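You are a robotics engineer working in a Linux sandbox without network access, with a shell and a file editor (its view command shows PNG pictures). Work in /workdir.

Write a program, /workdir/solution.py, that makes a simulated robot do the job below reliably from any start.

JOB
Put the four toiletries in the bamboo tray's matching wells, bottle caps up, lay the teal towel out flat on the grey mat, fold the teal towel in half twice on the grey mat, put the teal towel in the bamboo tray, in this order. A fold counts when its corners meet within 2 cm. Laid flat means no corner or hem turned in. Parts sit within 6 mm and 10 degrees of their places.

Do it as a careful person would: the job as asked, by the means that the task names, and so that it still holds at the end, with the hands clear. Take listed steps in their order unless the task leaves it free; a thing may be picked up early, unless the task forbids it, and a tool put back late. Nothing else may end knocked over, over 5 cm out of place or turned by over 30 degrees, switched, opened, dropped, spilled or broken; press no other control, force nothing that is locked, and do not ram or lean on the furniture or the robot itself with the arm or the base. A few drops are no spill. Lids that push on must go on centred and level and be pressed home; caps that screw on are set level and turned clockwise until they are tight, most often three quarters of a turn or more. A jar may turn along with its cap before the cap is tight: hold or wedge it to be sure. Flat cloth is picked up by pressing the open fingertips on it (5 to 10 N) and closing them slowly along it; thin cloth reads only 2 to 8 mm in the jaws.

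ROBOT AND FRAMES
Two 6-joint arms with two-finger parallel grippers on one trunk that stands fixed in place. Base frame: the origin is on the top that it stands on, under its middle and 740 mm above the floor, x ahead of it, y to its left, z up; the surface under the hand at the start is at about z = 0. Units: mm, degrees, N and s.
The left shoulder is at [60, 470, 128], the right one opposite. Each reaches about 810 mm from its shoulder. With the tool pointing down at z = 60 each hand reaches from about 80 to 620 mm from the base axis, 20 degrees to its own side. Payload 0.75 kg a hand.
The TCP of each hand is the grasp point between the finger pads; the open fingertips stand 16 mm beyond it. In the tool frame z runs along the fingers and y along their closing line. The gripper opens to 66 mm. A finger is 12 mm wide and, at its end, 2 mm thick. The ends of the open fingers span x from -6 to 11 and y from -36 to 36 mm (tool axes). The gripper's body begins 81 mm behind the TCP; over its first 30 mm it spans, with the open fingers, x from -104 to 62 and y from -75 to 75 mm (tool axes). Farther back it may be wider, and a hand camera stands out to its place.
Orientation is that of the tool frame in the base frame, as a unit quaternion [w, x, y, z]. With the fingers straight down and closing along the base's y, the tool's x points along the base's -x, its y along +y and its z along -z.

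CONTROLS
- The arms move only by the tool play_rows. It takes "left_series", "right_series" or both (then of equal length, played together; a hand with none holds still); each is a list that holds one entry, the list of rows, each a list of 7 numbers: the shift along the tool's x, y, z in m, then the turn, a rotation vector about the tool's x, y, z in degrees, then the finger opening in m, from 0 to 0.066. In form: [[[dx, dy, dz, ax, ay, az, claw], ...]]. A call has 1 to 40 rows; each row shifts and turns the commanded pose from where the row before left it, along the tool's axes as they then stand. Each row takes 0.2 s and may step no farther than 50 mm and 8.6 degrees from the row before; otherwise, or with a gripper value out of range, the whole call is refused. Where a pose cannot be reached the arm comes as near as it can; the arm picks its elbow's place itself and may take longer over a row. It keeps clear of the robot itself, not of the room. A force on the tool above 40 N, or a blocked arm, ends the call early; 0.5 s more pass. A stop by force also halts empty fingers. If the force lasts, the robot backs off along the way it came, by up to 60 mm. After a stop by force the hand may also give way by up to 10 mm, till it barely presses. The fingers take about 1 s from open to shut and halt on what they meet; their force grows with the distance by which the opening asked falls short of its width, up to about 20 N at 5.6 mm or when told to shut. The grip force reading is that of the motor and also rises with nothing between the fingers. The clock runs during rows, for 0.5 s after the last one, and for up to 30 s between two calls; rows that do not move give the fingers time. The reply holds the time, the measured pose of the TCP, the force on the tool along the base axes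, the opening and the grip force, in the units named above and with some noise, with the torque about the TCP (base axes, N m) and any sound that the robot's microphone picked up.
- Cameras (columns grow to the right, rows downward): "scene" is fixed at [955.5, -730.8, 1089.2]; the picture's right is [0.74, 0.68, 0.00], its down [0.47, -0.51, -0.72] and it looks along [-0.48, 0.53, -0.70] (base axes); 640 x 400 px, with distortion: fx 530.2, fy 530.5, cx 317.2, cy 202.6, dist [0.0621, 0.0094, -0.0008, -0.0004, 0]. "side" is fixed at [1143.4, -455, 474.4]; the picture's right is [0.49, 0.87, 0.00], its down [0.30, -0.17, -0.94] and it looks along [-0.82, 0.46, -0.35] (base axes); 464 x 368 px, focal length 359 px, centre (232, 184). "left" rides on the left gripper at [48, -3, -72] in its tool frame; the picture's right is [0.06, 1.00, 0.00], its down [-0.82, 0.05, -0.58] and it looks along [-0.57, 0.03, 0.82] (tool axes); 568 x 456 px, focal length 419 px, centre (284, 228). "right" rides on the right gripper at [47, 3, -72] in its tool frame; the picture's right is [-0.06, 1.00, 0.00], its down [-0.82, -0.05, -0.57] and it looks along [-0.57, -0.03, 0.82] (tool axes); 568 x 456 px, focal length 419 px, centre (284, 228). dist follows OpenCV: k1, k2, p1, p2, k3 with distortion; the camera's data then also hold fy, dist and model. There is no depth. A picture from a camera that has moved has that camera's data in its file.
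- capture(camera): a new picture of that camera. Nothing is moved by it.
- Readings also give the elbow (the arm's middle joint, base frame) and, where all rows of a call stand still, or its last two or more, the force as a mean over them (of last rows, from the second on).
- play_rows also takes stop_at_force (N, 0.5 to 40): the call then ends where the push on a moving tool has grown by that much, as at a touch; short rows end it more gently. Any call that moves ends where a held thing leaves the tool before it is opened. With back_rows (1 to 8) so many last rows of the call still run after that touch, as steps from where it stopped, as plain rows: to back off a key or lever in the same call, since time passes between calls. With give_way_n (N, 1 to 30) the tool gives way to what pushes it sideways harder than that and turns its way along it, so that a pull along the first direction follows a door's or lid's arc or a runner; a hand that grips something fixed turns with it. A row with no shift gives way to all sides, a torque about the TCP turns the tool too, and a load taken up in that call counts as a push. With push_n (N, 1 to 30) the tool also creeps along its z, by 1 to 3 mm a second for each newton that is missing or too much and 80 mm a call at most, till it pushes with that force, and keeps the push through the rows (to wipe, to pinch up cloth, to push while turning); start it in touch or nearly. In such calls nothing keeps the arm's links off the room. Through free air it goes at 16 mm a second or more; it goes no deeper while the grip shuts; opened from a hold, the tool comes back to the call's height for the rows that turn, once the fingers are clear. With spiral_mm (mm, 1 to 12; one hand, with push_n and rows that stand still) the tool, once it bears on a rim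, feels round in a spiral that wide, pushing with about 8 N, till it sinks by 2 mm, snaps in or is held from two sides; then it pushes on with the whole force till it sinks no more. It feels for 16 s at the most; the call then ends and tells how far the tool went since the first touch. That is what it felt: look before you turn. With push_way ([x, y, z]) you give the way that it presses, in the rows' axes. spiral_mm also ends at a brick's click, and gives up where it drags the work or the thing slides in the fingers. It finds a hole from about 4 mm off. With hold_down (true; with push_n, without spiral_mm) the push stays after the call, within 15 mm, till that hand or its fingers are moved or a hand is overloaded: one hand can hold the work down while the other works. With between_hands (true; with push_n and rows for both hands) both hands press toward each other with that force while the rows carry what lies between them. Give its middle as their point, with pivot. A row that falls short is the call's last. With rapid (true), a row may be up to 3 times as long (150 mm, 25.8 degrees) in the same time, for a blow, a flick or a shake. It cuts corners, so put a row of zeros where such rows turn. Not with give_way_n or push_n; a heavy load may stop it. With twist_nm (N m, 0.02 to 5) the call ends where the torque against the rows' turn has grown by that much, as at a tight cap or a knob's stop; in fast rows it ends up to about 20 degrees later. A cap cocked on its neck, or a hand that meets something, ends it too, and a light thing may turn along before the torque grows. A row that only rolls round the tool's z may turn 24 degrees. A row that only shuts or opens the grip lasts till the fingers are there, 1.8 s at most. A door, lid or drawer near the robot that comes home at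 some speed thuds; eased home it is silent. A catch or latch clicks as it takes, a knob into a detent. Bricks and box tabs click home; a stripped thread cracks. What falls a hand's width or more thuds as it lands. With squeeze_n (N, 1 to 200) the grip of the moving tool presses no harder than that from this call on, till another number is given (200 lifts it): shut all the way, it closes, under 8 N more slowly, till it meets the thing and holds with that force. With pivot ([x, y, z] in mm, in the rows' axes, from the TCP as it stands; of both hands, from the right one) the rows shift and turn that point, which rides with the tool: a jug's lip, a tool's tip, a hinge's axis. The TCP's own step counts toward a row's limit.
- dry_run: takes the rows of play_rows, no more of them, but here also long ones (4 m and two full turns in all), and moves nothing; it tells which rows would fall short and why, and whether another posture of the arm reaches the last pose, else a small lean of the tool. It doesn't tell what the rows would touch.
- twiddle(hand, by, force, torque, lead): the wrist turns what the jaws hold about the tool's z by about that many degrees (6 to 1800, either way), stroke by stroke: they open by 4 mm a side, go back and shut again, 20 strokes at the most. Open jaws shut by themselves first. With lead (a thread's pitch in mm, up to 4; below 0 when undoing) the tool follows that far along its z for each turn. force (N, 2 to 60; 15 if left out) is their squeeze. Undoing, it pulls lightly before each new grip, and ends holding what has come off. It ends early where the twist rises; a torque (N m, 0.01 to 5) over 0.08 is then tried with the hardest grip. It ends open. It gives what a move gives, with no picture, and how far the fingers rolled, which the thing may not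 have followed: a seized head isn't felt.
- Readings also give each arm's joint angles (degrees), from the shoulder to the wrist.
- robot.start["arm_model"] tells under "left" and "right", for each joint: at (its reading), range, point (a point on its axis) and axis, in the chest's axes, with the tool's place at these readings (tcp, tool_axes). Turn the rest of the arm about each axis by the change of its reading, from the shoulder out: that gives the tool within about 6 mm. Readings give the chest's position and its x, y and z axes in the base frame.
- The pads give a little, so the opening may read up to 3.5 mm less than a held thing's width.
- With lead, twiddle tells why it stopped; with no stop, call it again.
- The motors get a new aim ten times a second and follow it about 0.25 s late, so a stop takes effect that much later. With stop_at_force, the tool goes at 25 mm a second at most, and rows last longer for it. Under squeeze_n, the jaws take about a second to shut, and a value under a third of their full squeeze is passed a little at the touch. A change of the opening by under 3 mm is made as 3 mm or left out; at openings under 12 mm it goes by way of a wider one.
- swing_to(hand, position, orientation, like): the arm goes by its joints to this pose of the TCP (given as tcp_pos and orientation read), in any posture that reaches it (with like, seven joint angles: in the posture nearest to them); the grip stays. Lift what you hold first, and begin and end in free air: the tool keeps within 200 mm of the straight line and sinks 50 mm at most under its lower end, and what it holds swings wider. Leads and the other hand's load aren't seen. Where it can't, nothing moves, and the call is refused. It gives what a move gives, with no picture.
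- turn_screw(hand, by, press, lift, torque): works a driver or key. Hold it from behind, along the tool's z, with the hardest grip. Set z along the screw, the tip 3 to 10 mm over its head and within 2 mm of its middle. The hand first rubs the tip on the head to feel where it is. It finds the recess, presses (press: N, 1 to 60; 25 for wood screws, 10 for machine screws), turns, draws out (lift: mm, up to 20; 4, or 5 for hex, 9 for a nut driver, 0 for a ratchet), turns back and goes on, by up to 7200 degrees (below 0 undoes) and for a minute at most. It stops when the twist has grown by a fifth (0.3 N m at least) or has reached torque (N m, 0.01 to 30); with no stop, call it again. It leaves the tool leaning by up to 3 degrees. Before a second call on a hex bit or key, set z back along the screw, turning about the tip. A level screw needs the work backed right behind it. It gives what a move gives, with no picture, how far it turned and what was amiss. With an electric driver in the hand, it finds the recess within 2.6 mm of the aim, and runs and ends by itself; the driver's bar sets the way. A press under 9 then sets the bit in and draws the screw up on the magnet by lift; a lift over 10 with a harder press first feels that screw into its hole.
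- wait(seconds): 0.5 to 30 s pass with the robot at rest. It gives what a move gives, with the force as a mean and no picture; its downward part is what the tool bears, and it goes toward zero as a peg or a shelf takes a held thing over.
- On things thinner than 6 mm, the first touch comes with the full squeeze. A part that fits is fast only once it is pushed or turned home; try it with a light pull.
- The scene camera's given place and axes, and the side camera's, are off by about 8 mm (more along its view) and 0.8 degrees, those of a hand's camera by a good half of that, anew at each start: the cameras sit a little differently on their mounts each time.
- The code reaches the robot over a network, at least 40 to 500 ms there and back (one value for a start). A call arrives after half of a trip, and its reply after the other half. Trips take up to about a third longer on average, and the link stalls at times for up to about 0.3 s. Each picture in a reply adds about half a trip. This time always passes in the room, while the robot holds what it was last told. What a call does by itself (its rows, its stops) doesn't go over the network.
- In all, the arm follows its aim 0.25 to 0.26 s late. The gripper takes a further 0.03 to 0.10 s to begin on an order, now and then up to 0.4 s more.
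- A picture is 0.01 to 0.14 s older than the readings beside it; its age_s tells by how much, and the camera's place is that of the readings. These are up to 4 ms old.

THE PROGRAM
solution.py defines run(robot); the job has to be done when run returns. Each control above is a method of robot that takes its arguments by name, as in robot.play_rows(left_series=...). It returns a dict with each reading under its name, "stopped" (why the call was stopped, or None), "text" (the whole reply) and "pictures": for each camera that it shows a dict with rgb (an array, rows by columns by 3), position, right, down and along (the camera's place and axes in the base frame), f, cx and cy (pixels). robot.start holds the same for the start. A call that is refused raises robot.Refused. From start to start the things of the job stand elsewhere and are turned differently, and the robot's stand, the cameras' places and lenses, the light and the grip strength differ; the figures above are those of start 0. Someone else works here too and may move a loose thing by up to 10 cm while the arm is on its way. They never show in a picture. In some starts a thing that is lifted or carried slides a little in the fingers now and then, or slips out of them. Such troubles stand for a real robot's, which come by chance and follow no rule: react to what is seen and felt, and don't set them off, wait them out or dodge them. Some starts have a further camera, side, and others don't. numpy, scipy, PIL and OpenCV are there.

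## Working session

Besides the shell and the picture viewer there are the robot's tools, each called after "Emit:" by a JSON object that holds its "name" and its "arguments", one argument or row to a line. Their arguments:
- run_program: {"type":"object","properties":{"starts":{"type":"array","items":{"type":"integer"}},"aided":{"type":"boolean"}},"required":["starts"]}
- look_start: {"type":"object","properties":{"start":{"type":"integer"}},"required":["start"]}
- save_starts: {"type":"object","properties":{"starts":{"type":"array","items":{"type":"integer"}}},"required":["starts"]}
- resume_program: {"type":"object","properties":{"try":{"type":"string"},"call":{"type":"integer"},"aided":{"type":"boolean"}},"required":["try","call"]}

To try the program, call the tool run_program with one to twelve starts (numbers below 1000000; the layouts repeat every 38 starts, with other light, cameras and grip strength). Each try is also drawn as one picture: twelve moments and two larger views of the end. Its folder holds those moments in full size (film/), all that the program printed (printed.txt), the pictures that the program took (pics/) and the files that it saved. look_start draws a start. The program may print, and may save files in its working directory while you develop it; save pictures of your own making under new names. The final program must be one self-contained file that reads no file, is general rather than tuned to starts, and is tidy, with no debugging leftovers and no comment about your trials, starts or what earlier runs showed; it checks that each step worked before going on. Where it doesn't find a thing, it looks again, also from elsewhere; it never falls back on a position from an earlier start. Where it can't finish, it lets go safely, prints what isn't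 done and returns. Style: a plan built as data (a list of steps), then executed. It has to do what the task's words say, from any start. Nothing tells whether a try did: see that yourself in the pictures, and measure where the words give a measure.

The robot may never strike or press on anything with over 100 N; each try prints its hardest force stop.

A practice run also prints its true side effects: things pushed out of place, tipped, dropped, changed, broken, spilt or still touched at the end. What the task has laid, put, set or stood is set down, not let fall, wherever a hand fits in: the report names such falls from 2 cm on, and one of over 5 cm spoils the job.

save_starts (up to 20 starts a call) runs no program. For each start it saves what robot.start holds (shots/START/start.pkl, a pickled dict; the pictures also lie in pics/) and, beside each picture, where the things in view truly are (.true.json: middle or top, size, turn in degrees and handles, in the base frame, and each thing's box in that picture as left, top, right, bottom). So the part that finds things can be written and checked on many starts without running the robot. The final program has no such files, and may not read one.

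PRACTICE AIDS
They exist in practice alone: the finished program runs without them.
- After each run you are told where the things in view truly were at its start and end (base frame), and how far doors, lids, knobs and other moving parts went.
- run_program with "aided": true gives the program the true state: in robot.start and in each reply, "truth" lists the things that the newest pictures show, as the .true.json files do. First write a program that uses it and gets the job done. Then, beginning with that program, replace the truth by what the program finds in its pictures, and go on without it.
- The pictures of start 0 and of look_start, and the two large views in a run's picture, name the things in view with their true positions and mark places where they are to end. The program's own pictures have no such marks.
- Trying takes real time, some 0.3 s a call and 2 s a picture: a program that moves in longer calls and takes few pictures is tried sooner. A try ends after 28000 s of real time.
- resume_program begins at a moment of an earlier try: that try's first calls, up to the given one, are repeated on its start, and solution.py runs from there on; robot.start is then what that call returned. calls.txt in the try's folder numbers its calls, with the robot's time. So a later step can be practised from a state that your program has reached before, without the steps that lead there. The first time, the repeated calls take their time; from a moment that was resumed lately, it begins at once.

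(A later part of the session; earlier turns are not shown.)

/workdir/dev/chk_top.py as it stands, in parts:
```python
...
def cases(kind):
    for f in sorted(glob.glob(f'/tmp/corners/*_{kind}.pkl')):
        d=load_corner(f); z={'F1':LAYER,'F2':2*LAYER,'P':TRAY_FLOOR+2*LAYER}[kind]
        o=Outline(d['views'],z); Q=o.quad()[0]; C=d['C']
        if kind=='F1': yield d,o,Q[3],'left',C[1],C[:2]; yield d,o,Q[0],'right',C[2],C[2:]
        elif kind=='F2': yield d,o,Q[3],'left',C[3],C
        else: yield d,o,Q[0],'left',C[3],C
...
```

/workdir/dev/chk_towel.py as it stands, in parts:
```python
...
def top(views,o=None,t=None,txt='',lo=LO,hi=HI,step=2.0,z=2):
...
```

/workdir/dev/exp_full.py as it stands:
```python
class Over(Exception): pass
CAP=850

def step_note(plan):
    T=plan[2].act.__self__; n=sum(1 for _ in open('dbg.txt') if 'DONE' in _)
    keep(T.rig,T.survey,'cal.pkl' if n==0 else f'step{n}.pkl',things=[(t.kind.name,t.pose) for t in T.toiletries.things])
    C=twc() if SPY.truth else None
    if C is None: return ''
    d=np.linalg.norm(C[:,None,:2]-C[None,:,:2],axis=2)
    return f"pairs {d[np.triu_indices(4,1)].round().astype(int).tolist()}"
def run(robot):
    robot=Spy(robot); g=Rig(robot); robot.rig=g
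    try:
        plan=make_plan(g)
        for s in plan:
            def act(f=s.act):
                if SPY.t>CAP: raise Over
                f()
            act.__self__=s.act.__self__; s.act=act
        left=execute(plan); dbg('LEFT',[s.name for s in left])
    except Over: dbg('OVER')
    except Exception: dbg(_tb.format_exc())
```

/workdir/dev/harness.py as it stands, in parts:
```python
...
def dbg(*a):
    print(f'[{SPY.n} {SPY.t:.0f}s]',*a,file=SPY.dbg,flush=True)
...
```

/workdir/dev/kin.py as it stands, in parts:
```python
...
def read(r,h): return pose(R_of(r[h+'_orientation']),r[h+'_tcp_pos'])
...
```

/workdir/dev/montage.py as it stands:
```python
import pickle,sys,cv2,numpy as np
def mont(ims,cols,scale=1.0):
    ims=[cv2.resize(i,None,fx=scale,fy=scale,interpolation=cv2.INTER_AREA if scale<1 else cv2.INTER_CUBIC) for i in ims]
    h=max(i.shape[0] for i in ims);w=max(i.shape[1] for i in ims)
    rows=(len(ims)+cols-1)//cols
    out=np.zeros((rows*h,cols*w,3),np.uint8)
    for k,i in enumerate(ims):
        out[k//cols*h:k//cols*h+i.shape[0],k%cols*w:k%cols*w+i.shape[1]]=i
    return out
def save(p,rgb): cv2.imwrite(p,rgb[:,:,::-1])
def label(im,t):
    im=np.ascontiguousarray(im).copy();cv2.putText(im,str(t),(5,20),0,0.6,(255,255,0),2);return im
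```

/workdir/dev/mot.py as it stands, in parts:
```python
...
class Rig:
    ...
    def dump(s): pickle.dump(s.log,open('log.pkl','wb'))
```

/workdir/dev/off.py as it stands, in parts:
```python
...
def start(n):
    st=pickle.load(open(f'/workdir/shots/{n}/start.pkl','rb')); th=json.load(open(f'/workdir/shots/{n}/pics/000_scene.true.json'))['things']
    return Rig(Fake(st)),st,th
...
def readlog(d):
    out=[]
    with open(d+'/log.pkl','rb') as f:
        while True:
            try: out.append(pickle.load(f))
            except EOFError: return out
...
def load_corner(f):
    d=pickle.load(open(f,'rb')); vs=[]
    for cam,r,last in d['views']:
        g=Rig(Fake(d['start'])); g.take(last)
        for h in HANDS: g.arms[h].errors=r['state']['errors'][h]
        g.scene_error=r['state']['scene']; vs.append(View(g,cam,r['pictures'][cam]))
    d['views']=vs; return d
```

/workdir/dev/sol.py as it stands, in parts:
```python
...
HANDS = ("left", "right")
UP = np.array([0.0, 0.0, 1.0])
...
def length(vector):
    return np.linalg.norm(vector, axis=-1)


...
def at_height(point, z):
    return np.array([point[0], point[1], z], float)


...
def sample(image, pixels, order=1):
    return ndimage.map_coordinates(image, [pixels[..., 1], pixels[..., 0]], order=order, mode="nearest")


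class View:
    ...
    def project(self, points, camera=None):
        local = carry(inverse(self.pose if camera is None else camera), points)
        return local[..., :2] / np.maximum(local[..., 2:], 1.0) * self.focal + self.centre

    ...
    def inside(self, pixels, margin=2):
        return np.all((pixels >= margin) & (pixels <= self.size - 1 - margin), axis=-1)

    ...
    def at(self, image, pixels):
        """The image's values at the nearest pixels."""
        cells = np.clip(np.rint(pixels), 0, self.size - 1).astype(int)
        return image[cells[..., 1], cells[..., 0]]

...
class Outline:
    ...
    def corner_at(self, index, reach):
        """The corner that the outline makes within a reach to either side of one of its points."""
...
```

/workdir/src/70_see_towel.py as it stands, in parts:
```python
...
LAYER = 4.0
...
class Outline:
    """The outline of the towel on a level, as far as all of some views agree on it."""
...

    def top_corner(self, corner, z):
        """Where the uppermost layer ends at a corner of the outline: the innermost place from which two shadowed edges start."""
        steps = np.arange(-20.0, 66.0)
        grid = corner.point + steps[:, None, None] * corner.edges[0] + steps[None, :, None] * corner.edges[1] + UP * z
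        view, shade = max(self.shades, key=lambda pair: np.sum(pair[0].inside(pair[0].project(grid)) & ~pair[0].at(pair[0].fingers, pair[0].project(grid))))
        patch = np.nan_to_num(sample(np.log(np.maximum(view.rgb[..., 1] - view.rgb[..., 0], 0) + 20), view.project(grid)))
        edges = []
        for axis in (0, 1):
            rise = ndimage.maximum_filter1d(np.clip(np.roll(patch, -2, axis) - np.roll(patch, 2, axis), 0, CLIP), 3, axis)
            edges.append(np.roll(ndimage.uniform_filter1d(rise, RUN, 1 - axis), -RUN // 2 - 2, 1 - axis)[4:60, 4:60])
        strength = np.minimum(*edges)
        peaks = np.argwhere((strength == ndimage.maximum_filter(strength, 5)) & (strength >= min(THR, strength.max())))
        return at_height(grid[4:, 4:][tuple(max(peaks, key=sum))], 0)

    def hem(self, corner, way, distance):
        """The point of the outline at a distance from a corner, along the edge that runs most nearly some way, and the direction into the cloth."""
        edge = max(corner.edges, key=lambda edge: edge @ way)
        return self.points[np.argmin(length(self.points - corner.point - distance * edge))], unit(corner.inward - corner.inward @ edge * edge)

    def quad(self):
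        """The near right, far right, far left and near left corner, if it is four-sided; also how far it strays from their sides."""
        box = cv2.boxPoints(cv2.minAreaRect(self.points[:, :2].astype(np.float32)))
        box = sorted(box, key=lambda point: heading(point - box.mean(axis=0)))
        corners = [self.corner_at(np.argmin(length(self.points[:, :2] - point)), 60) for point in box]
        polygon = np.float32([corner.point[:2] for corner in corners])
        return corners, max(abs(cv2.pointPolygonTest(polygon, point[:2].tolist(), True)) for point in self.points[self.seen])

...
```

```bash
cd /workdir && cat dev/off.py; grep -n "" runs/033_start24/dbg.txt | sed -n '/MOVE/,$p' | tail -32 | cut -c1-330
```

```text
import sys,pickle,json,glob;sys.path.insert(0,'/workdir/dev')
import sol
from sol import *
from montage import mont,save,label
np.set_printoptions(precision=2,suppress=True,linewidth=200)
class Fake:
    def __init__(s,st): s.start=st
def start(n):
    st=pickle.load(open(f'/workdir/shots/{n}/start.pkl','rb')); th=json.load(open(f'/workdir/shots/{n}/pics/000_scene.true.json'))['things']
    return Rig(Fake(st)),st,th
def truth_of(th):
    m=[t for t in th if t['name']=='grey mat'][0]['top']; t=[t for t in th if 'tray' in t['name'] and 'centre' in t][0]['centre']
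    return np.array(m),at_height(t,0)
def readlog(d):
    out=[]
    with open(d+'/log.pkl','rb') as f:
        while True:
            try: out.append(pickle.load(f))
            except EOFError: return out
KN={'boxed soap':'SOAP','toothpaste carton':'CARTON','little shampoo bottle':'BOTTLE'}
def views_of(run,first=0,cams=('left','right','scene')):
    """(call, View, truth, reply) for each capture; every View has its own rig."""
    L=readlog(run if '/' in run else '/workdir/runs/'+run); out=[]; st0=L[0][2]
    if not all(h in st0.get('pictures',{}) for h in HANDS):
        n0=run.split('start')[-1]; first_run=sorted(glob.glob(f'/workdir/runs/*_start{n0}/log.pkl'))
        st0=next(s for s in (pickle.load(open(f,'rb'))[2] for f in first_run) if all(h in s.get('pictures',{}) for h in HANDS))
    for i,(n,kw,d) in enumerate(L):
        if 'left_orientation' in d: last=d
        if n=='capture' and i>=first and kw['camera'] in cams:
            g=Rig(Fake(st0)); g.take(last)
            if 'state' in d:
                for h in HANDS: g.arms[h].errors=d['state']['errors'][h]
                g.scene_error=d['state']['scene']
            out.append((i,View(g,kw['camera'],d['pictures'][kw['camera']]),d.get('truth'),d))
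    return out
def things_of(truth):
    return [(Thing(getattr(sol,KN[t['name']]),flat_pose(*t['centre'][:2],t['yaw']+90)),t) for t in truth or [] if t['name'] in KN and 'centre' in t]
def load_corner(f):
    d=pickle.load(open(f,'rb')); vs=[]
    for cam,r,last in d['views']:
        g=Rig(Fake(d['start'])); g.take(last)
        for h in HANDS: g.arms[h].errors=r['state']['errors'][h]
        g.scene_error=r['state']['scene']; vs.append(View(g,cam,r['pictures'][cam]))
    d['views']=vs; return d
195:[369 585s] look open 0.26 top 33.0 own [[292, 77, 3], [294, 80, 8], [297, 101, 8], [295, 98, 21]] seen [(292, -111, 91), (434, -109, 94), (427, 100, 107), (306, 102, 108)]
196:[369 585s] oblong? [214.3 149.3 209.5 134. ] 7.77 [91, 94, 99, 102] [3.5 4.8 3.4 0.9] 0.27
197:[379 597s] follow [0.  0.1] 298
198:[384 601s] look open 0.26 top 33.0 own [[292, 77, 3], [294, 80, 8], [297, 101, 8], [295, 98, 21]] seen [(292, -112, 90), (434, -109, 93), (426, 101, 106), (306, 102, 110)]
199:[384 601s] pinch left [369.  83.   7.] [-0.  -0.3 -1. ] 180
200:[387 607s] pressed [-0.2 -0.4  2.3]
201:[387 607s] shut left 54.7 14.3
202:[390 612s] gaps 7.8
203:[390 612s] FAILED the fingers do not hold all the layers
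204:[397 618s] look open 0.27 top 33.0 own [[290, 97, 3], [294, 102, 8], [297, 122, 8], [294, 120, 20]] seen [(293, -90, 91), (434, -86, 95), (426, 124, 104), (305, 124, 110)]
205:[397 618s] oblong? [216.  149.2 212.1 133.8] 8.29 [92, 95, 98, 102] [4.4 3.6 3.5 2.7] 0.27
206:[407 630s] follow [ 0.1 -0.1] 295
207:[412 634s] look open 0.27 top 33.0 own [[290, 97, 3], [294, 102, 8], [297, 122, 8], [294, 120, 20]] seen [(292, -90, 91), (434, -86, 96), (426, 124, 106), (308, 124, 114)]
208:[412 634s] FAILED the left hand cannot take the towel at [370. 105.   7.]
209:[417 636s] look open 0.27 top 33.0 own [[290, 97, 3], [294, 102, 8], [297, 122, 8], [294, 120, 20]] seen [(293, -90, 92), (434, -86, 95), (427, 124, 104), (308, 124, 115)]
210:[417 636s] oblong? [212.9 148.7 211.5 133.3] 10.46 [95, 95, 96, 106] [1.9 3.5 4.7 1.7] 0.27
211:[427 648s] follow [ 0.1 -0.1] 301
212:[432 652s] look open 0.27 top 33.0 own [[290, 97, 3], [294, 102, 8], [297, 122, 8], [294, 120, 20]] seen [(293, -90, 93), (434, -86, 95), (425, 125, 104), (308, 124, 115)]
213:[432 652s] FAILED the left hand cannot take the towel at [370. 105.   7.]
214:[437 654s] look open 0.27 top 33.0 own [[290, 97, 3], [294, 102, 8], [297, 122, 8], [294, 120, 20]] seen [(292, -90, 91), (434, -85, 97), (426, 124, 106), (305, 124, 110)]
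215:[437 654s] oblong? [213.  148.9 211.4 134.8] 7.96 [95, 95, 98, 101] [2.  3.4 3.6 2.9] 0.27
216:[447 666s] follow [-0.3 -0. ] 299
217:[452 670s] look open 0.27 top 33.0 own [[290, 97, 3], [294, 102, 8], [297, 122, 8], [294, 120, 20]] seen [(293, -90, 92), (434, -87, 95), (426, 125, 104), (307, 124, 114)]
218:[452 670s] FAILED the left hand cannot take the towel at [370. 105.   7.]
219:[457 672s] look open 0.27 top 33.0 own [[290, 97, 3], [294, 102, 8], [297, 122, 8], [294, 120, 20]] seen [(292, -90, 91), (434, -86, 95), (426, 124, 107), (305, 124, 110)]
220:[457 672s] oblong? [212.9 149.4 211.3 134. ] 8.16 [96, 94, 99, 102] [2.1 3.9 3.  2.6] 0.27
221:[467 684s] follow [-0.   0.2] 299
222:[472 688s] look open 0.27 top 33.0 own [[290, 97, 3], [294, 102, 8], [297, 122, 8], [294, 120, 20]] seen [(292, -90, 90), (434, -85, 97), (426, 124, 106), (308, 124, 114)]
223:[472 688s] FAILED the left hand cannot take the towel at [370. 105.   7.]
224:[477 690s] look open 0.27 top 33.0 own [[290, 97, 3], [294, 102, 8], [297, 122, 8], [294, 120, 20]] seen [(292, -90, 91), (434, -86, 96), (426, 126, 103), (307, 124, 114)]
225:[477 690s] oblong? [213.1 148.7 212.4 132.7] 10.52 [95, 95, 96, 105] [2.5 3.6 4.3 0.5] 0.27
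226:[477 690s] LEFT ['put the towel in the tray', 'leave the toiletries in their wells']
```

```bash
cd /workdir && python3 - <<'E'
import re
p='src/70_see_towel.py'; s=open(p).read()
a=s.index('    def top_corner'); b=s.index('    def hem(')
s=s[:a]+'''    def top_corner(self, corner, z):
        """Where the uppermost layer ends at a corner of the outline: the innermost place from which two shadowed edges start."""
        steps = np.arange(-20.0, 66.0)
        grid = corner.point + steps[:, None, None] * corner.edges[0] + steps[None, :, None] * corner.edges[1] + UP * z
        view = max((view for view, _ in self.shades), key=lambda view: np.sum(view.inside(view.project(grid)) & ~view.at(view.fingers, view.project(grid))))
        patch = np.nan_to_num(sample(np.log(np.maximum(view.rgb[..., 1] - view.rgb[..., 0], 0) + 20), view.project(grid)))
        edges = []
        for axis in (0, 1):
            rise = ndimage.maximum_filter1d(np.clip(np.roll(patch, -2, axis) - np.roll(patch, 2, axis), 0, 0.2), 3, axis)
            edges.append(np.roll(ndimage.uniform_filter1d(rise, 18, 1 - axis), -11, 1 - axis)[4:60, 4:60])
        strength = np.minimum(*edges)
        peaks = np.argwhere((strength == ndimage.maximum_filter(strength, 5)) & (strength >= min(0.11, strength.max())))
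        return at_height(grid[4:, 4:][tuple(max(peaks, key=sum))], 0)

'''+s[b:]
open(p,'w').write(s)
E
python3 dev/build.py dev/exp_full.py
mkdir -p /tmp/mid; cat > dev/mk_mid.py <<'E'
"""Collects the looks in the middle of the second fold."""
import sys,re; sys.path.insert(0,'/workdir/dev')
from chk_towel import *
def own(l): return np.array(eval(l.split('own ')[1].split(' seen')[0]))
for run in sys.argv[1:]:
    L=open(run+'/dbg.txt').read().split('\n'); V=None
    for i,l in enumerate(L):
        if '] held [[' not in l: continue
        back=next(x for x in L[i::-1] if '] pinch' in x)
        if 'left' in back: continue
        j=next(k for k in range(i,0,-1) if '] look' in L[k]); call=int(L[j].split()[0][1:])
        k=next((k for k in range(i,len(L)) if '] look' in L[k]),None)
        if k is None: continue
        if V is None: V=readlog(run)
        vs=[(V[k][1]['camera'],V[k][2],next({a:b for a,b in x[2].items() if a!='pictures'} for x in V[k::-1] if 'left_orientation' in x[2])) for k in range(call-1,call+1) if V[k][0]=='capture']
        st=dict(V[0][2]); st['pictures']={h:{a:b for a,b in st['pictures'][h].items() if a!='rgb'} for h in HANDS}
        pickle.dump(dict(run=run[5:],call=call,C=own(L[j]).astype(float),after=own(L[k]).astype(float),views=vs,start=st,found=np.array(re.findall(r'-?\d+\.\d*',l.split(']]')[1])[3:5],float)),open(f'/tmp/mid/{run[5:]}_{call}.pkl','wb'))
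E
for r in runs/033_* runs/035_*; do timeout 100 python3 dev/mk_mid.py $r; done; ls /tmp/mid | wc -l
cat > dev/chk_mid.py <<'E'
import sys; sys.path.insert(0,'/workdir/dev')
from chk_towel import *
sol.note=lambda *a:0
ims=[]
for f in sorted(glob.glob('/tmp/mid/*.pkl')):
    d=load_corner(f); o=Outline(d['views'],LAYER); c=o.quad()[0][3]; C=d['C']; I=np.argsort(-C[:,1]); Lc=C[I[:2]]; Lc=Lc[np.argsort(Lc[:,2])]
    A=d['after']; bottom=A[I[:2]][np.argsort(C[I[:2],2])][0]
    print(d['run'][1:],d['call'],'found',d['found'].round(),'quad',c.point[:2].round(),round(c.angle),round(c.blunt,1),'true-quad',(Lc[:,:2]-c.point[:2]).round().astype(int).tolist(),'after-quad',(A[np.argsort(A[:,2])][:,:2]-c.point[:2]).round().astype(int).tolist())
    ims.append(top(d['views'],o,dict(own_corners=C.tolist()),f"{d['run'][1:3]}_{d['run'][9:]} {d['call']}",lo=np.array([200,-80]),hi=np.array([500,120]),step=1.5,z=4))
save('/workdir/view/b.png',mont(ims[:48],12))
E
timeout 500 python3 dev/chk_mid.py
```

```text
44
33_start13 250 found [247.  40.] quad [247.  40.] 93 1.6 true-quad [[3, 1], [0, 1]] after-quad [[3, 1], [-1, 2], [4, 2], [4, -5]]
33_start13 415 found [232.  39.] quad [232.  39.] 93 0.5 true-quad [[3, 3], [9, 2]] after-quad [[3, 3], [9, 1], [0, -2], [2, -3]]
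33_start15 231 found [255.  41.] quad [256.  42.] 94 1.4 true-quad [[3, 0], [6, -5]] after-quad [[3, 0], [5, -5], [5, -4], [1, -8]]
33_start15 432 found [243.  42.] quad [244.  42.] 94 1.3 true-quad [[2, 2], [0, -1]] after-quad [[2, 2], [0, -1], [6, -3], [17, -20]]
33_start15 677 found [247.  38.] quad [247.  39.] 94 0.6 true-quad [[3, 1], [5, -1]] after-quad [[3, 1], [2, 0], [-3, -3], [-1, -6]]
33_start15 886 found [242.  41.] quad [242.  39.] 87 1.6 true-quad [[17, -3], [3, -1]] after-quad [[18, -2], [3, 0], [-3, 1], [4, -5]]
33_start17 236 found [295.  39.] quad [295.  40.] 92 1.0 true-quad [[-1, 2], [0, -1]] after-quad [[-1, 2], [-2, -1], [1, 1], [-4, -7]]
33_start1 308 found [249.  42.] quad [249.  43.] 95 1.0 true-quad [[-4, 0], [-4, -1]] after-quad [[-4, 0], [-6, -1], [-2, -3], [-1, -5]]
33_start24 302 found [301.  60.] quad [304.  38.] 109 2.5 true-quad [[-7, 1], [-8, 1]] after-quad [[-7, 3], [-10, 3], [-8, 22], [-5, 15]]
33_start25 280 found [308.  38.] quad [308.  37.] 99 0.0 true-quad [[-2, 4], [1, 1]] after-quad [[-2, 6], [0, 3], [1, 6], [0, 0]]
33_start25 571 found [294.  60.] quad [298.  35.] 96 0.8 true-quad [[-2, 4], [-10, -1]] after-quad [[-1, 8], [-1, 40], [-10, 4], [12, 28]]
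33_start25 843 found [256.  42.] quad [258.  42.] 87 1.9 true-quad [[12, 2], [-5, 0]] after-quad [[12, 2], [-5, 1], [-7, -1], [-3, -9]]
33_start2 315 found [237.  38.] quad [237.  39.] 94 3.6 true-quad [[5, -5], [6, -3]] after-quad [[5, -5], [5, -3], [2, -6], [5, -9]]
33_start2 543 found [253.  37.] quad [253.  38.] 94 1.4 true-quad [[5, -3], [8, -5]] after-quad [[6, -4], [4, -5], [1, -6], [2, -9]]
33_start2 740 found [243.  37.] quad [243.  37.] 94 0.9 true-quad [[5, -1], [10, -1]] after-quad [[6, -2], [6, -2], [-3, -10], [7, -7]]
33_start2 977 found [230.  31.] quad [230.  32.] 90 4.0 true-quad [[5, -5], [5, -3]] after-quad [[5, -5], [5, -4], [5, -2], [7, -9]]
33_start33 1179 found [270.  34.] quad [271.  35.] 89 5.3 true-quad [[-2, -6], [0, -1]] after-quad [[-2, -6], [-1, -1], [-3, 0], [-2, -4]]
33_start33 268 found [291.  37.] quad [291.  38.] 91 2.1 true-quad [[-2, -1], [-3, 0]] after-quad [[-1, 2], [-3, 3], [-1, 8], [-3, -3]]
33_start33 525 found [282.  36.] quad [282.  36.] 93 0.7 true-quad [[-2, 2], [1, 0]] after-quad [[-2, 1], [-1, 1], [-4, -3], [-1, -5]]
33_start33 807 found [284.  38.] quad [283.  38.] 94 2.6 true-quad [[-1, -1], [14, 2]] after-quad [[-1, -1], [0, -1], [14, 2], [-1, -2]]
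33_start33 981 found [291.  40.] quad [291.  41.] 91 2.4 true-quad [[-1, 1], [1, -2]] after-quad [[-1, 1], [1, -1], [4, 0], [0, -7]]
33_start40 1006 found [254.  36.] quad [257.  38.] 95 2.1 true-quad [[2, -4], [2, -2]] after-quad [[2, -4], [0, -2], [-3, -6], [4, -8]]
33_start40 349 found [254.  38.] quad [254.  39.] 92 2.1 true-quad [[6, -2], [7, -3]] after-quad [[6, -2], [5, -3], [4, -2], [4, -9]]
33_start40 608 found [249.  36.] quad [248.  37.] 93 1.3 true-quad [[7, -2], [3, -4]] after-quad [[7, -2], [3, -3], [7, -3], [8, -10]]
33_start40 823 found [229.  37.] quad [230.  36.] 87 2.4 true-quad [[15, -2], [6, -4]] after-quad [[16, -1], [6, -3], [5, 1], [6, -8]]
33_start44 252 found [291.  60.] quad [296.  41.] 109 0.0 true-quad [[0, 0], [1, -3]] after-quad [[-1, 7], [-1, 5], [-1, 13], [0, 6]]
33_start44 570 found [285.  60.] quad [278.  36.] 101 3.1 true-quad [[9, 0], [3, -3]] after-quad [[22, 34], [10, 2], [3, -1], [47, 7]]
33_start44 719 found [296.  60.] quad [301.  37.] 108 1.4 true-quad [[2, -1], [6, -2]] after-quad [[2, 1], [2, 1], [-3, 22], [5, 19]]
33_start44 999 found [296.  40.] quad [293.  39.] 102 0.0 true-quad [[6, 0], [13, -1]] after-quad [[6, 0], [9, -1], [9, -1], [13, -4]]
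33_start47 352 found [225.  33.] quad [225.  32.] 91 1.5 true-quad [[1, 2], [-3, 2]] after-quad [[1, 1], [-4, 2], [-3, 5], [-2, -2]]
33_start6 291 found [288.  35.] quad [291.  36.] 103 2.4 true-quad [[3, -1], [5, -1]] after-quad [[3, -1], [2, 0], [-2, -3], [2, -7]]
35_start50 333 found [228.  48.] quad [230.  45.] 87 1.9 true-quad [[13, 0], [1, -1]] after-quad [[13, 0], [1, 0], [-6, -2], [0, -7]]
35_start52 319 found [240.  32.] quad [240.  32.] 92 1.1 true-quad [[0, 0], [2, -1]] after-quad [[0, -1], [0, -1], [3, 9], [12, -15]]
35_start53 257 found [251.  36.] quad [252.  38.] 94 2.2 true-quad [[3, -2], [3, -3]] after-quad [[3, -2], [1, -3], [3, -3], [2, -8]]
35_start54 234 found [293.  38.] quad [295.  41.] 97 4.0 true-quad [[-5, -3], [-3, 0]] after-quad [[-5, -3], [-4, 0], [-6, -4], [-3, -9]]
35_start54 456 found [306.  42.] quad [321.  44.] 92 6.6 true-quad [[-16, 0], [-9, 2]] after-quad [[-16, 3], [-13, 7], [-22, 9], [-13, 7]]
35_start55 229 found [290.  39.] quad [290.  38.] 98 0.9 true-quad [[-1, 2], [0, 2]] after-quad [[-1, 2], [-1, 3], [-6, 3], [0, -3]]
35_start56 358 found [290.  30.] quad [291.  31.] 93 1.6 true-quad [[-4, 1], [-3, 1]] after-quad [[-4, 1], [-6, 1], [-4, 5], [2, -5]]
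35_start57 266 found [243.  42.] quad [243.  43.] 95 1.8 true-quad [[4, -1], [7, -2]] after-quad [[4, -2], [6, -2], [-1, -10], [1, -10]]
35_start57 422 found [239.  36.] quad [239.  37.] 94 2.3 true-quad [[4, -1], [8, -2]] after-quad [[5, -1], [5, -2], [-1, -8], [6, -8]]
35_start58 242 found [302.  36.] quad [312.  38.] 119 1.7 true-quad [[-14, 2], [-15, 1]] after-quad [[-14, 2], [-16, 2], [-14, 1], [-16, -9]]
35_start59 254 found [292.  38.] quad [292.  39.] 94 2.8 true-quad [[2, 1], [2, 1]] after-quad [[2, 1], [0, 2], [-2, -1], [1, -8]]
35_start60 244 found [242.  37.] quad [243.  38.] 92 2.1 true-quad [[-1, 0], [-1, 0]] after-quad [[-1, 0], [-3, 0], [-5, -2], [-4, -6]]
35_start61 330 found [287.  38.] quad [287.  38.] 94 0.4 true-quad [[-2, 0], [-2, -2]] after-quad [[-2, 0], [-2, -2], [2, 7], [20, 0]]
```

View /workdir/view/b.png

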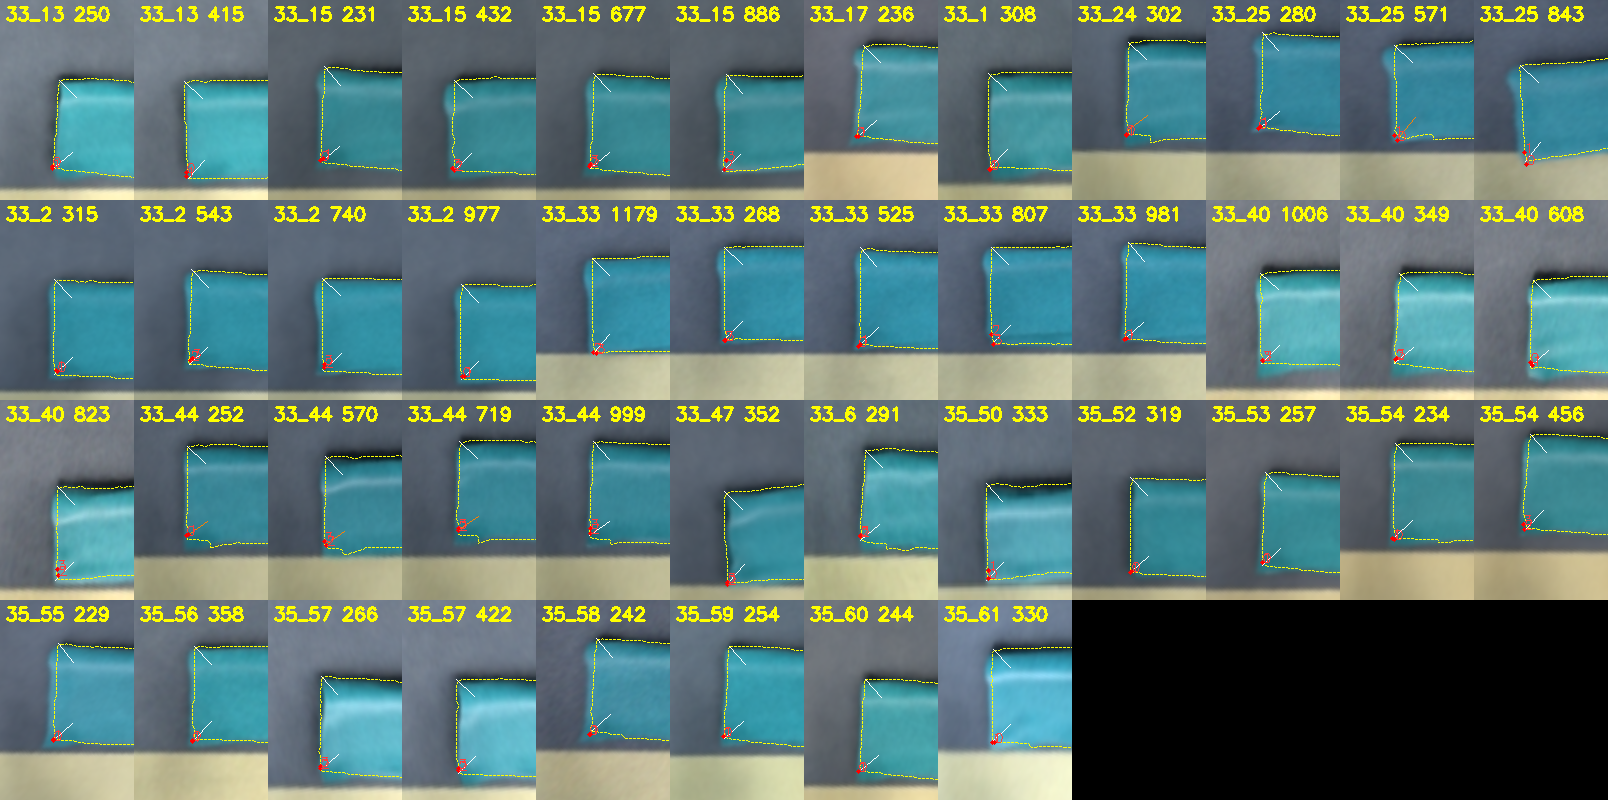

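```bash
cd /workdir && cat > dev/chk_mid2.py <<'E'
import sys; sys.path.insert(0,'/workdir/dev')
from chk_towel import *
sol.note=lambda *a:0
R={}
for f in sorted(glob.glob('/tmp/mid/*.pkl')):
    d=load_corner(f); o=Outline(d['views'],LAYER); C=d['C']; I=np.argsort(-C[:,1]); Lc=C[I[:2]]
    T=np.array([Lc[:,0].min(),Lc[:,1].max()]); M=Lc[:,:2].mean(0)
    i=np.argmax(o.points@[-1,1,0])
    for k,p in (('tip',o.points[i]),('r20',o.corner_at(i,20).point),('r30',o.corner_at(i,30).point),('r45',o.corner_at(i,45).point),('quad',o.quad()[0][3].point)):
        R.setdefault(k,[]).append(np.r_[T-p[:2],M-p[:2]])
for k,v in R.items():
    v=np.array(v); print(k,'mean',v.mean(0),'sd',v.std(0),'min',v.min(0),'max',v.max(0))
E
timeout 500 python3 dev/chk_mid2.py
```

```text
tip mean [0.22 1.95 2.07 1.1 ] sd [3.89 1.77 4.2  1.73] min [-6.84 -1.97 -6.34 -2.97] max [ 6.24  8.04 10.26  5.54]
r20 mean [1.2  1.33 3.06 0.47] sd [3.92 2.2  4.36 2.22] min [-6.36 -2.67 -5.72 -4.77] max [ 7.7   8.04 11.39  5.54]
r30 mean [1.03 1.39 2.88 0.54] sd [3.93 2.23 4.4  2.22] min [-6.36 -3.68 -4.96 -4.51] max [ 7.38  8.04 11.83  5.54]
r45 mean [ 0.55  0.82  2.4  -0.03] sd [3.62 2.06 4.16 2.02] min [-7.87 -2.91 -7.37 -3.91] max [ 7.16  8.04 11.66  5.54]
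quad mean [-0.24  0.15  1.61 -0.7 ] sd [4.94 1.75 5.28 1.78] min [-15.53  -3.41 -14.75  -4.41] max [ 5.9   3.98 10.29  2.42]
```

```bash
cd /workdir && cat > dev/chk_over.py <<'E'
from chk_top import *
mids=sorted(glob.glob('/tmp/mid/*.pkl')); R=[]
for d,o,c,h,T,C in cases('F2'):
    m=[f for f in mids if f.split('/')[-1].startswith(d['run']+'_') and 0<d['call']-int(f.split('_')[-1][:-4])<20]
    if not m: continue
    om=Outline(load_corner(m[0])['views'],LAYER); tip=om.points[np.argmax(om.points@[-1,1,0])]
    tip2=o.points[np.argmax(o.points@[-1,1,0])]
    true=np.linalg.norm(C[:,None,:2]-C[None,:,:2],axis=2).max(); t=o.top_corner(c,25)
    R.append((true,d['run'],d['call'],'quad-tip',(c.point-tip)[:2].round(),'tip2-tip',(tip2-tip)[:2].round(),'top-tip',(t-tip)[:2].round(),round(length(t-tip)),'top-quad',round(length(t-c.point)),'top-tip2',round(length(t-tip2)),(C[1:,:2]-C[0,:2]).astype(int).tolist()))
for r in sorted(R,key=lambda r:r[0]): print(round(r[0]),*r[1:])
E
cd dev; timeout 500 python3 chk_over.py; cd ..; grep -h "\] near" runs/03[35]_*/dbg.txt | python3 -c "
import sys,re
n=f=0
for l in sys.stdin:
    v=re.findall(r'-?\d+\.\d*',l.split('] near')[1].split('[[')[0]); n+=1; f+= v[:2]==v[2:4]
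print(n,f)"
```

```text
6 033_start2 326 quad-tip [-1.  2.] tip2-tip [-0.  3.] top-tip [ 4. -5.] 6 top-quad 8 top-tip2 9 [[0, 2], [-3, -1], [0, -4]]
6 033_start33 1190 quad-tip [-5.  1.] tip2-tip [-4. -0.] top-tip [-1. -5.] 5 top-quad 7 top-tip2 5 [[1, 5], [-1, 6], [0, 2]]
6 033_start33 536 quad-tip [-2.  0.] tip2-tip [-1. -1.] top-tip [ 0. -9.] 9 top-quad 9 top-tip2 8 [[1, 0], [-2, -4], [1, -6]]
6 035_start53 268 quad-tip [-0.  1.] tip2-tip [0. 0.] top-tip [ 0. -8.] 8 top-quad 9 top-tip2 8 [[-2, -1], [0, -1], [-1, -6]]
6 033_start25 291 quad-tip [-2. -0.] tip2-tip [-1. -1.] top-tip [ 6. -7.] 9 top-quad 10 top-tip2 9 [[2, -3], [3, 0], [2, -6]]
6 033_start1 319 quad-tip [1. 1.] tip2-tip [-0. -1.] top-tip [ 4. -7.] 8 top-quad 9 top-tip2 8 [[-2, -1], [2, -3], [3, -5]]
6 033_start2 554 quad-tip [0. 3.] tip2-tip [0. 2.] top-tip [-0. -8.] 8 top-quad 11 top-tip2 10 [[-2, -1], [-5, -2], [-4, -5]]
7 035_start60 255 quad-tip [-0.  1.] tip2-tip [1. 0.] top-tip [ 1. -7.] 7 top-quad 8 top-tip2 7 [[-2, 0], [-4, -2], [-3, -6]]
7 033_start6 302 quad-tip [-1.  3.] tip2-tip [-0.  2.] top-tip [ 0. -6.] 6 top-quad 9 top-tip2 9 [[-1, 1], [-5, -2], [-1, -6]]
7 033_start47 363 quad-tip [-6. -0.] tip2-tip [-2. -0.] top-tip [ 1. -7.] 7 top-quad 10 top-tip2 8 [[-5, 1], [-4, 4], [-3, -3]]
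7 033_start2 988 quad-tip [1. 5.] tip2-tip [ 4. 12.] top-tip [ 5. -1.] 5 top-quad 8 top-tip2 13 [[0, 1], [0, 3], [2, -4]]
7 033_start40 1017 quad-tip [-2.  2.] tip2-tip [-1.  1.] top-tip [ 4. -5.] 6 top-quad 9 top-tip2 7 [[-2, 2], [-5, -2], [2, -4]]
7 033_start40 360 quad-tip [1. 1.] tip2-tip [3. 1.] top-tip [ 1. -7.] 7 top-quad 8 top-tip2 8 [[-1, -1], [-2, 0], [-2, -7]]
8 033_start44 263 quad-tip [ 1. 15.] tip2-tip [ 0. 13.] top-tip [4. 4.] 6 top-quad 11 top-tip2 9 [[0, -2], [0, 6], [1, -1]]
8 033_start15 688 quad-tip [-1. -1.] tip2-tip [1. 1.] top-tip [-1. -7.] 7 top-quad 6 top-tip2 8 [[-1, -1], [-6, -4], [-4, -7]]
8 033_start33 992 quad-tip [-2.  3.] tip2-tip [-2. -1.] top-tip [ 3. -7.] 8 top-quad 12 top-tip2 8 [[2, -2], [5, -1], [1, -8]]
8 033_start44 1010 quad-tip [-2. -1.] tip2-tip [-1. -3.] top-tip [ 9. -8.] 12 top-quad 13 top-tip2 11 [[3, -1], [3, -1], [7, -4]]
8 033_start15 242 quad-tip [-2.  0.] tip2-tip [1. 0.] top-tip [  0. -10.] 10 top-quad 10 top-tip2 10 [[2, -5], [2, -4], [-2, -8]]
8 035_start55 240 quad-tip [-5.  1.] tip2-tip [-5. -1.] top-tip [ 2. -6.] 6 top-quad 10 top-tip2 9 [[0, 1], [-5, 1], [1, -5]]
9 033_start13 261 quad-tip [-1.  1.] tip2-tip [-2. -1.] top-tip [ 4. -8.] 9 top-quad 11 top-tip2 9 [[-4, 1], [1, 1], [1, -6]]
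9 033_start40 619 quad-tip [0. 1.] tip2-tip [-2. -0.] top-tip [ 5. -9.] 11 top-quad 11 top-tip2 11 [[-4, -1], [0, -1], [1, -8]]
9 035_start54 245 quad-tip [1. 5.] tip2-tip [1. 1.] top-tip [ 6. -6.] 8 top-quad 13 top-tip2 9 [[1, 3], [-1, -1], [2, -6]]
9 035_start54 467 quad-tip [-3. 10.] tip2-tip [-2.  9.] top-tip [4. 8.] 9 top-quad 7 top-tip2 7 [[3, 4], [-6, 6], [3, 4]]
9 035_start57 433 quad-tip [-5.  0.] tip2-tip [-3. -2.] top-tip [ 3. -8.] 8 top-quad 11 top-tip2 8 [[0, -1], [-6, -7], [1, -7]]
9 033_start13 426 quad-tip [-1. -1.] tip2-tip [ 0. -4.] top-tip [ 1. -8.] 9 top-quad 8 top-tip2 5 [[6, -2], [-3, -5], [-1, -6]]
9 033_start17 247 quad-tip [ 0. -0.] tip2-tip [1. 0.] top-tip [ -1. -10.] 10 top-quad 10 top-tip2 10 [[-1, -3], [2, -1], [-3, -9]]
10 035_start59 265 quad-tip [-4.  2.] tip2-tip [-3.  1.] top-tip [-1. -9.] 9 top-quad 11 top-tip2 10 [[-2, 1], [-4, -2], [-1, -9]]
11 035_start57 277 quad-tip [-1.  1.] tip2-tip [-0. -1.] top-tip [ 1. -8.] 9 top-quad 10 top-tip2 8 [[2, 0], [-5, -8], [-3, -8]]
11 033_start33 279 quad-tip [-1.  8.] tip2-tip [2. 9.] top-tip [-1. -4.] 4 top-quad 12 top-tip2 13 [[-2, 1], [0, 6], [-2, -5]]
11 035_start58 253 quad-tip [-1.  1.] tip2-tip [-1.  0.] top-tip [ -0. -12.] 12 top-quad 13 top-tip2 12 [[-2, 0], [0, -1], [-2, -11]]
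12 035_start56 369 quad-tip [-1.  4.] tip2-tip [-2.  1.] top-tip [ 7. -6.] 10 top-quad 14 top-tip2 11 [[-2, 0], [0, 4], [6, -6]]
12 033_start2 751 quad-tip [-6.  1.] tip2-tip [-2. -0.] top-tip [ 3. -7.] 7 top-quad 12 top-tip2 8 [[0, 0], [-9, -8], [1, -5]]
12 033_start40 834 quad-tip [-4.  4.] tip2-tip [1. 5.] top-tip [ 1. -6.] 6 top-quad 11 top-tip2 11 [[-10, -2], [-11, 2], [-10, -7]]
16 033_start33 818 quad-tip [-3.  2.] tip2-tip [-1. -0.] top-tip [ 0. -4.] 4 top-quad 6 top-tip2 4 [[15, 3], [1, 0], [0, -1]]
19 033_start24 313 quad-tip [ 1. 26.] tip2-tip [ 1. 25.] top-tip [ 5. 17.] 17 top-quad 11 top-tip2 9 [[-3, 0], [-1, 19], [2, 12]]
19 035_start50 344 quad-tip [-8.  0.] tip2-tip [-5.  0.] top-tip [-4. -9.] 10 top-quad 11 top-tip2 10 [[-12, 0], [-19, -2], [-13, -7]]
19 033_start25 854 quad-tip [-4. -1.] tip2-tip [-3.  0.] top-tip [ -3. -11.] 12 top-quad 11 top-tip2 12 [[-17, -1], [-19, -3], [-15, -11]]
21 033_start15 897 quad-tip [-8.  1.] tip2-tip [-6.  2.] top-tip [ 1. -6.] 6 top-quad 11 top-tip2 11 [[-15, 2], [-21, 3], [-14, -3]]
22 033_start44 730 quad-tip [-2. 27.] tip2-tip [-2. 25.] top-tip [ 4. 21.] 22 top-quad 8 top-tip2 7 [[0, 0], [-5, 21], [3, 18]]
22 035_start61 341 quad-tip [ 2. -0.] tip2-tip [7. 6.] top-tip [22. -3.] 22 top-quad 20 top-tip2 17 [[0, -2], [4, 7], [22, 0]]
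26 035_start52 330 quad-tip [6. 5.] tip2-tip [7. 7.] top-tip [ 12. -17.] 20 top-quad 23 top-tip2 24 [[0, 0], [3, 10], [12, -14]]
27 033_start15 443 quad-tip [-1.  2.] tip2-tip [-1.  2.] top-tip [ 14. -23.] 27 top-quad 29 top-tip2 29 [[-2, -3], [4, -5], [15, -22]]
37 033_start25 582 quad-tip [12. 43.] tip2-tip [ 7. 42.] top-tip [20. 29.] 35 top-quad 17 top-tip2 19 [[-9, -4], [0, 32], [13, 20]]
45 033_start44 581 quad-tip [26. 37.] tip2-tip [15. 33.] top-tip [-5.  8.] 10 top-quad 43 top-tip2 32 [[-7, -3], [12, 32], [37, 5]]
94 5
```

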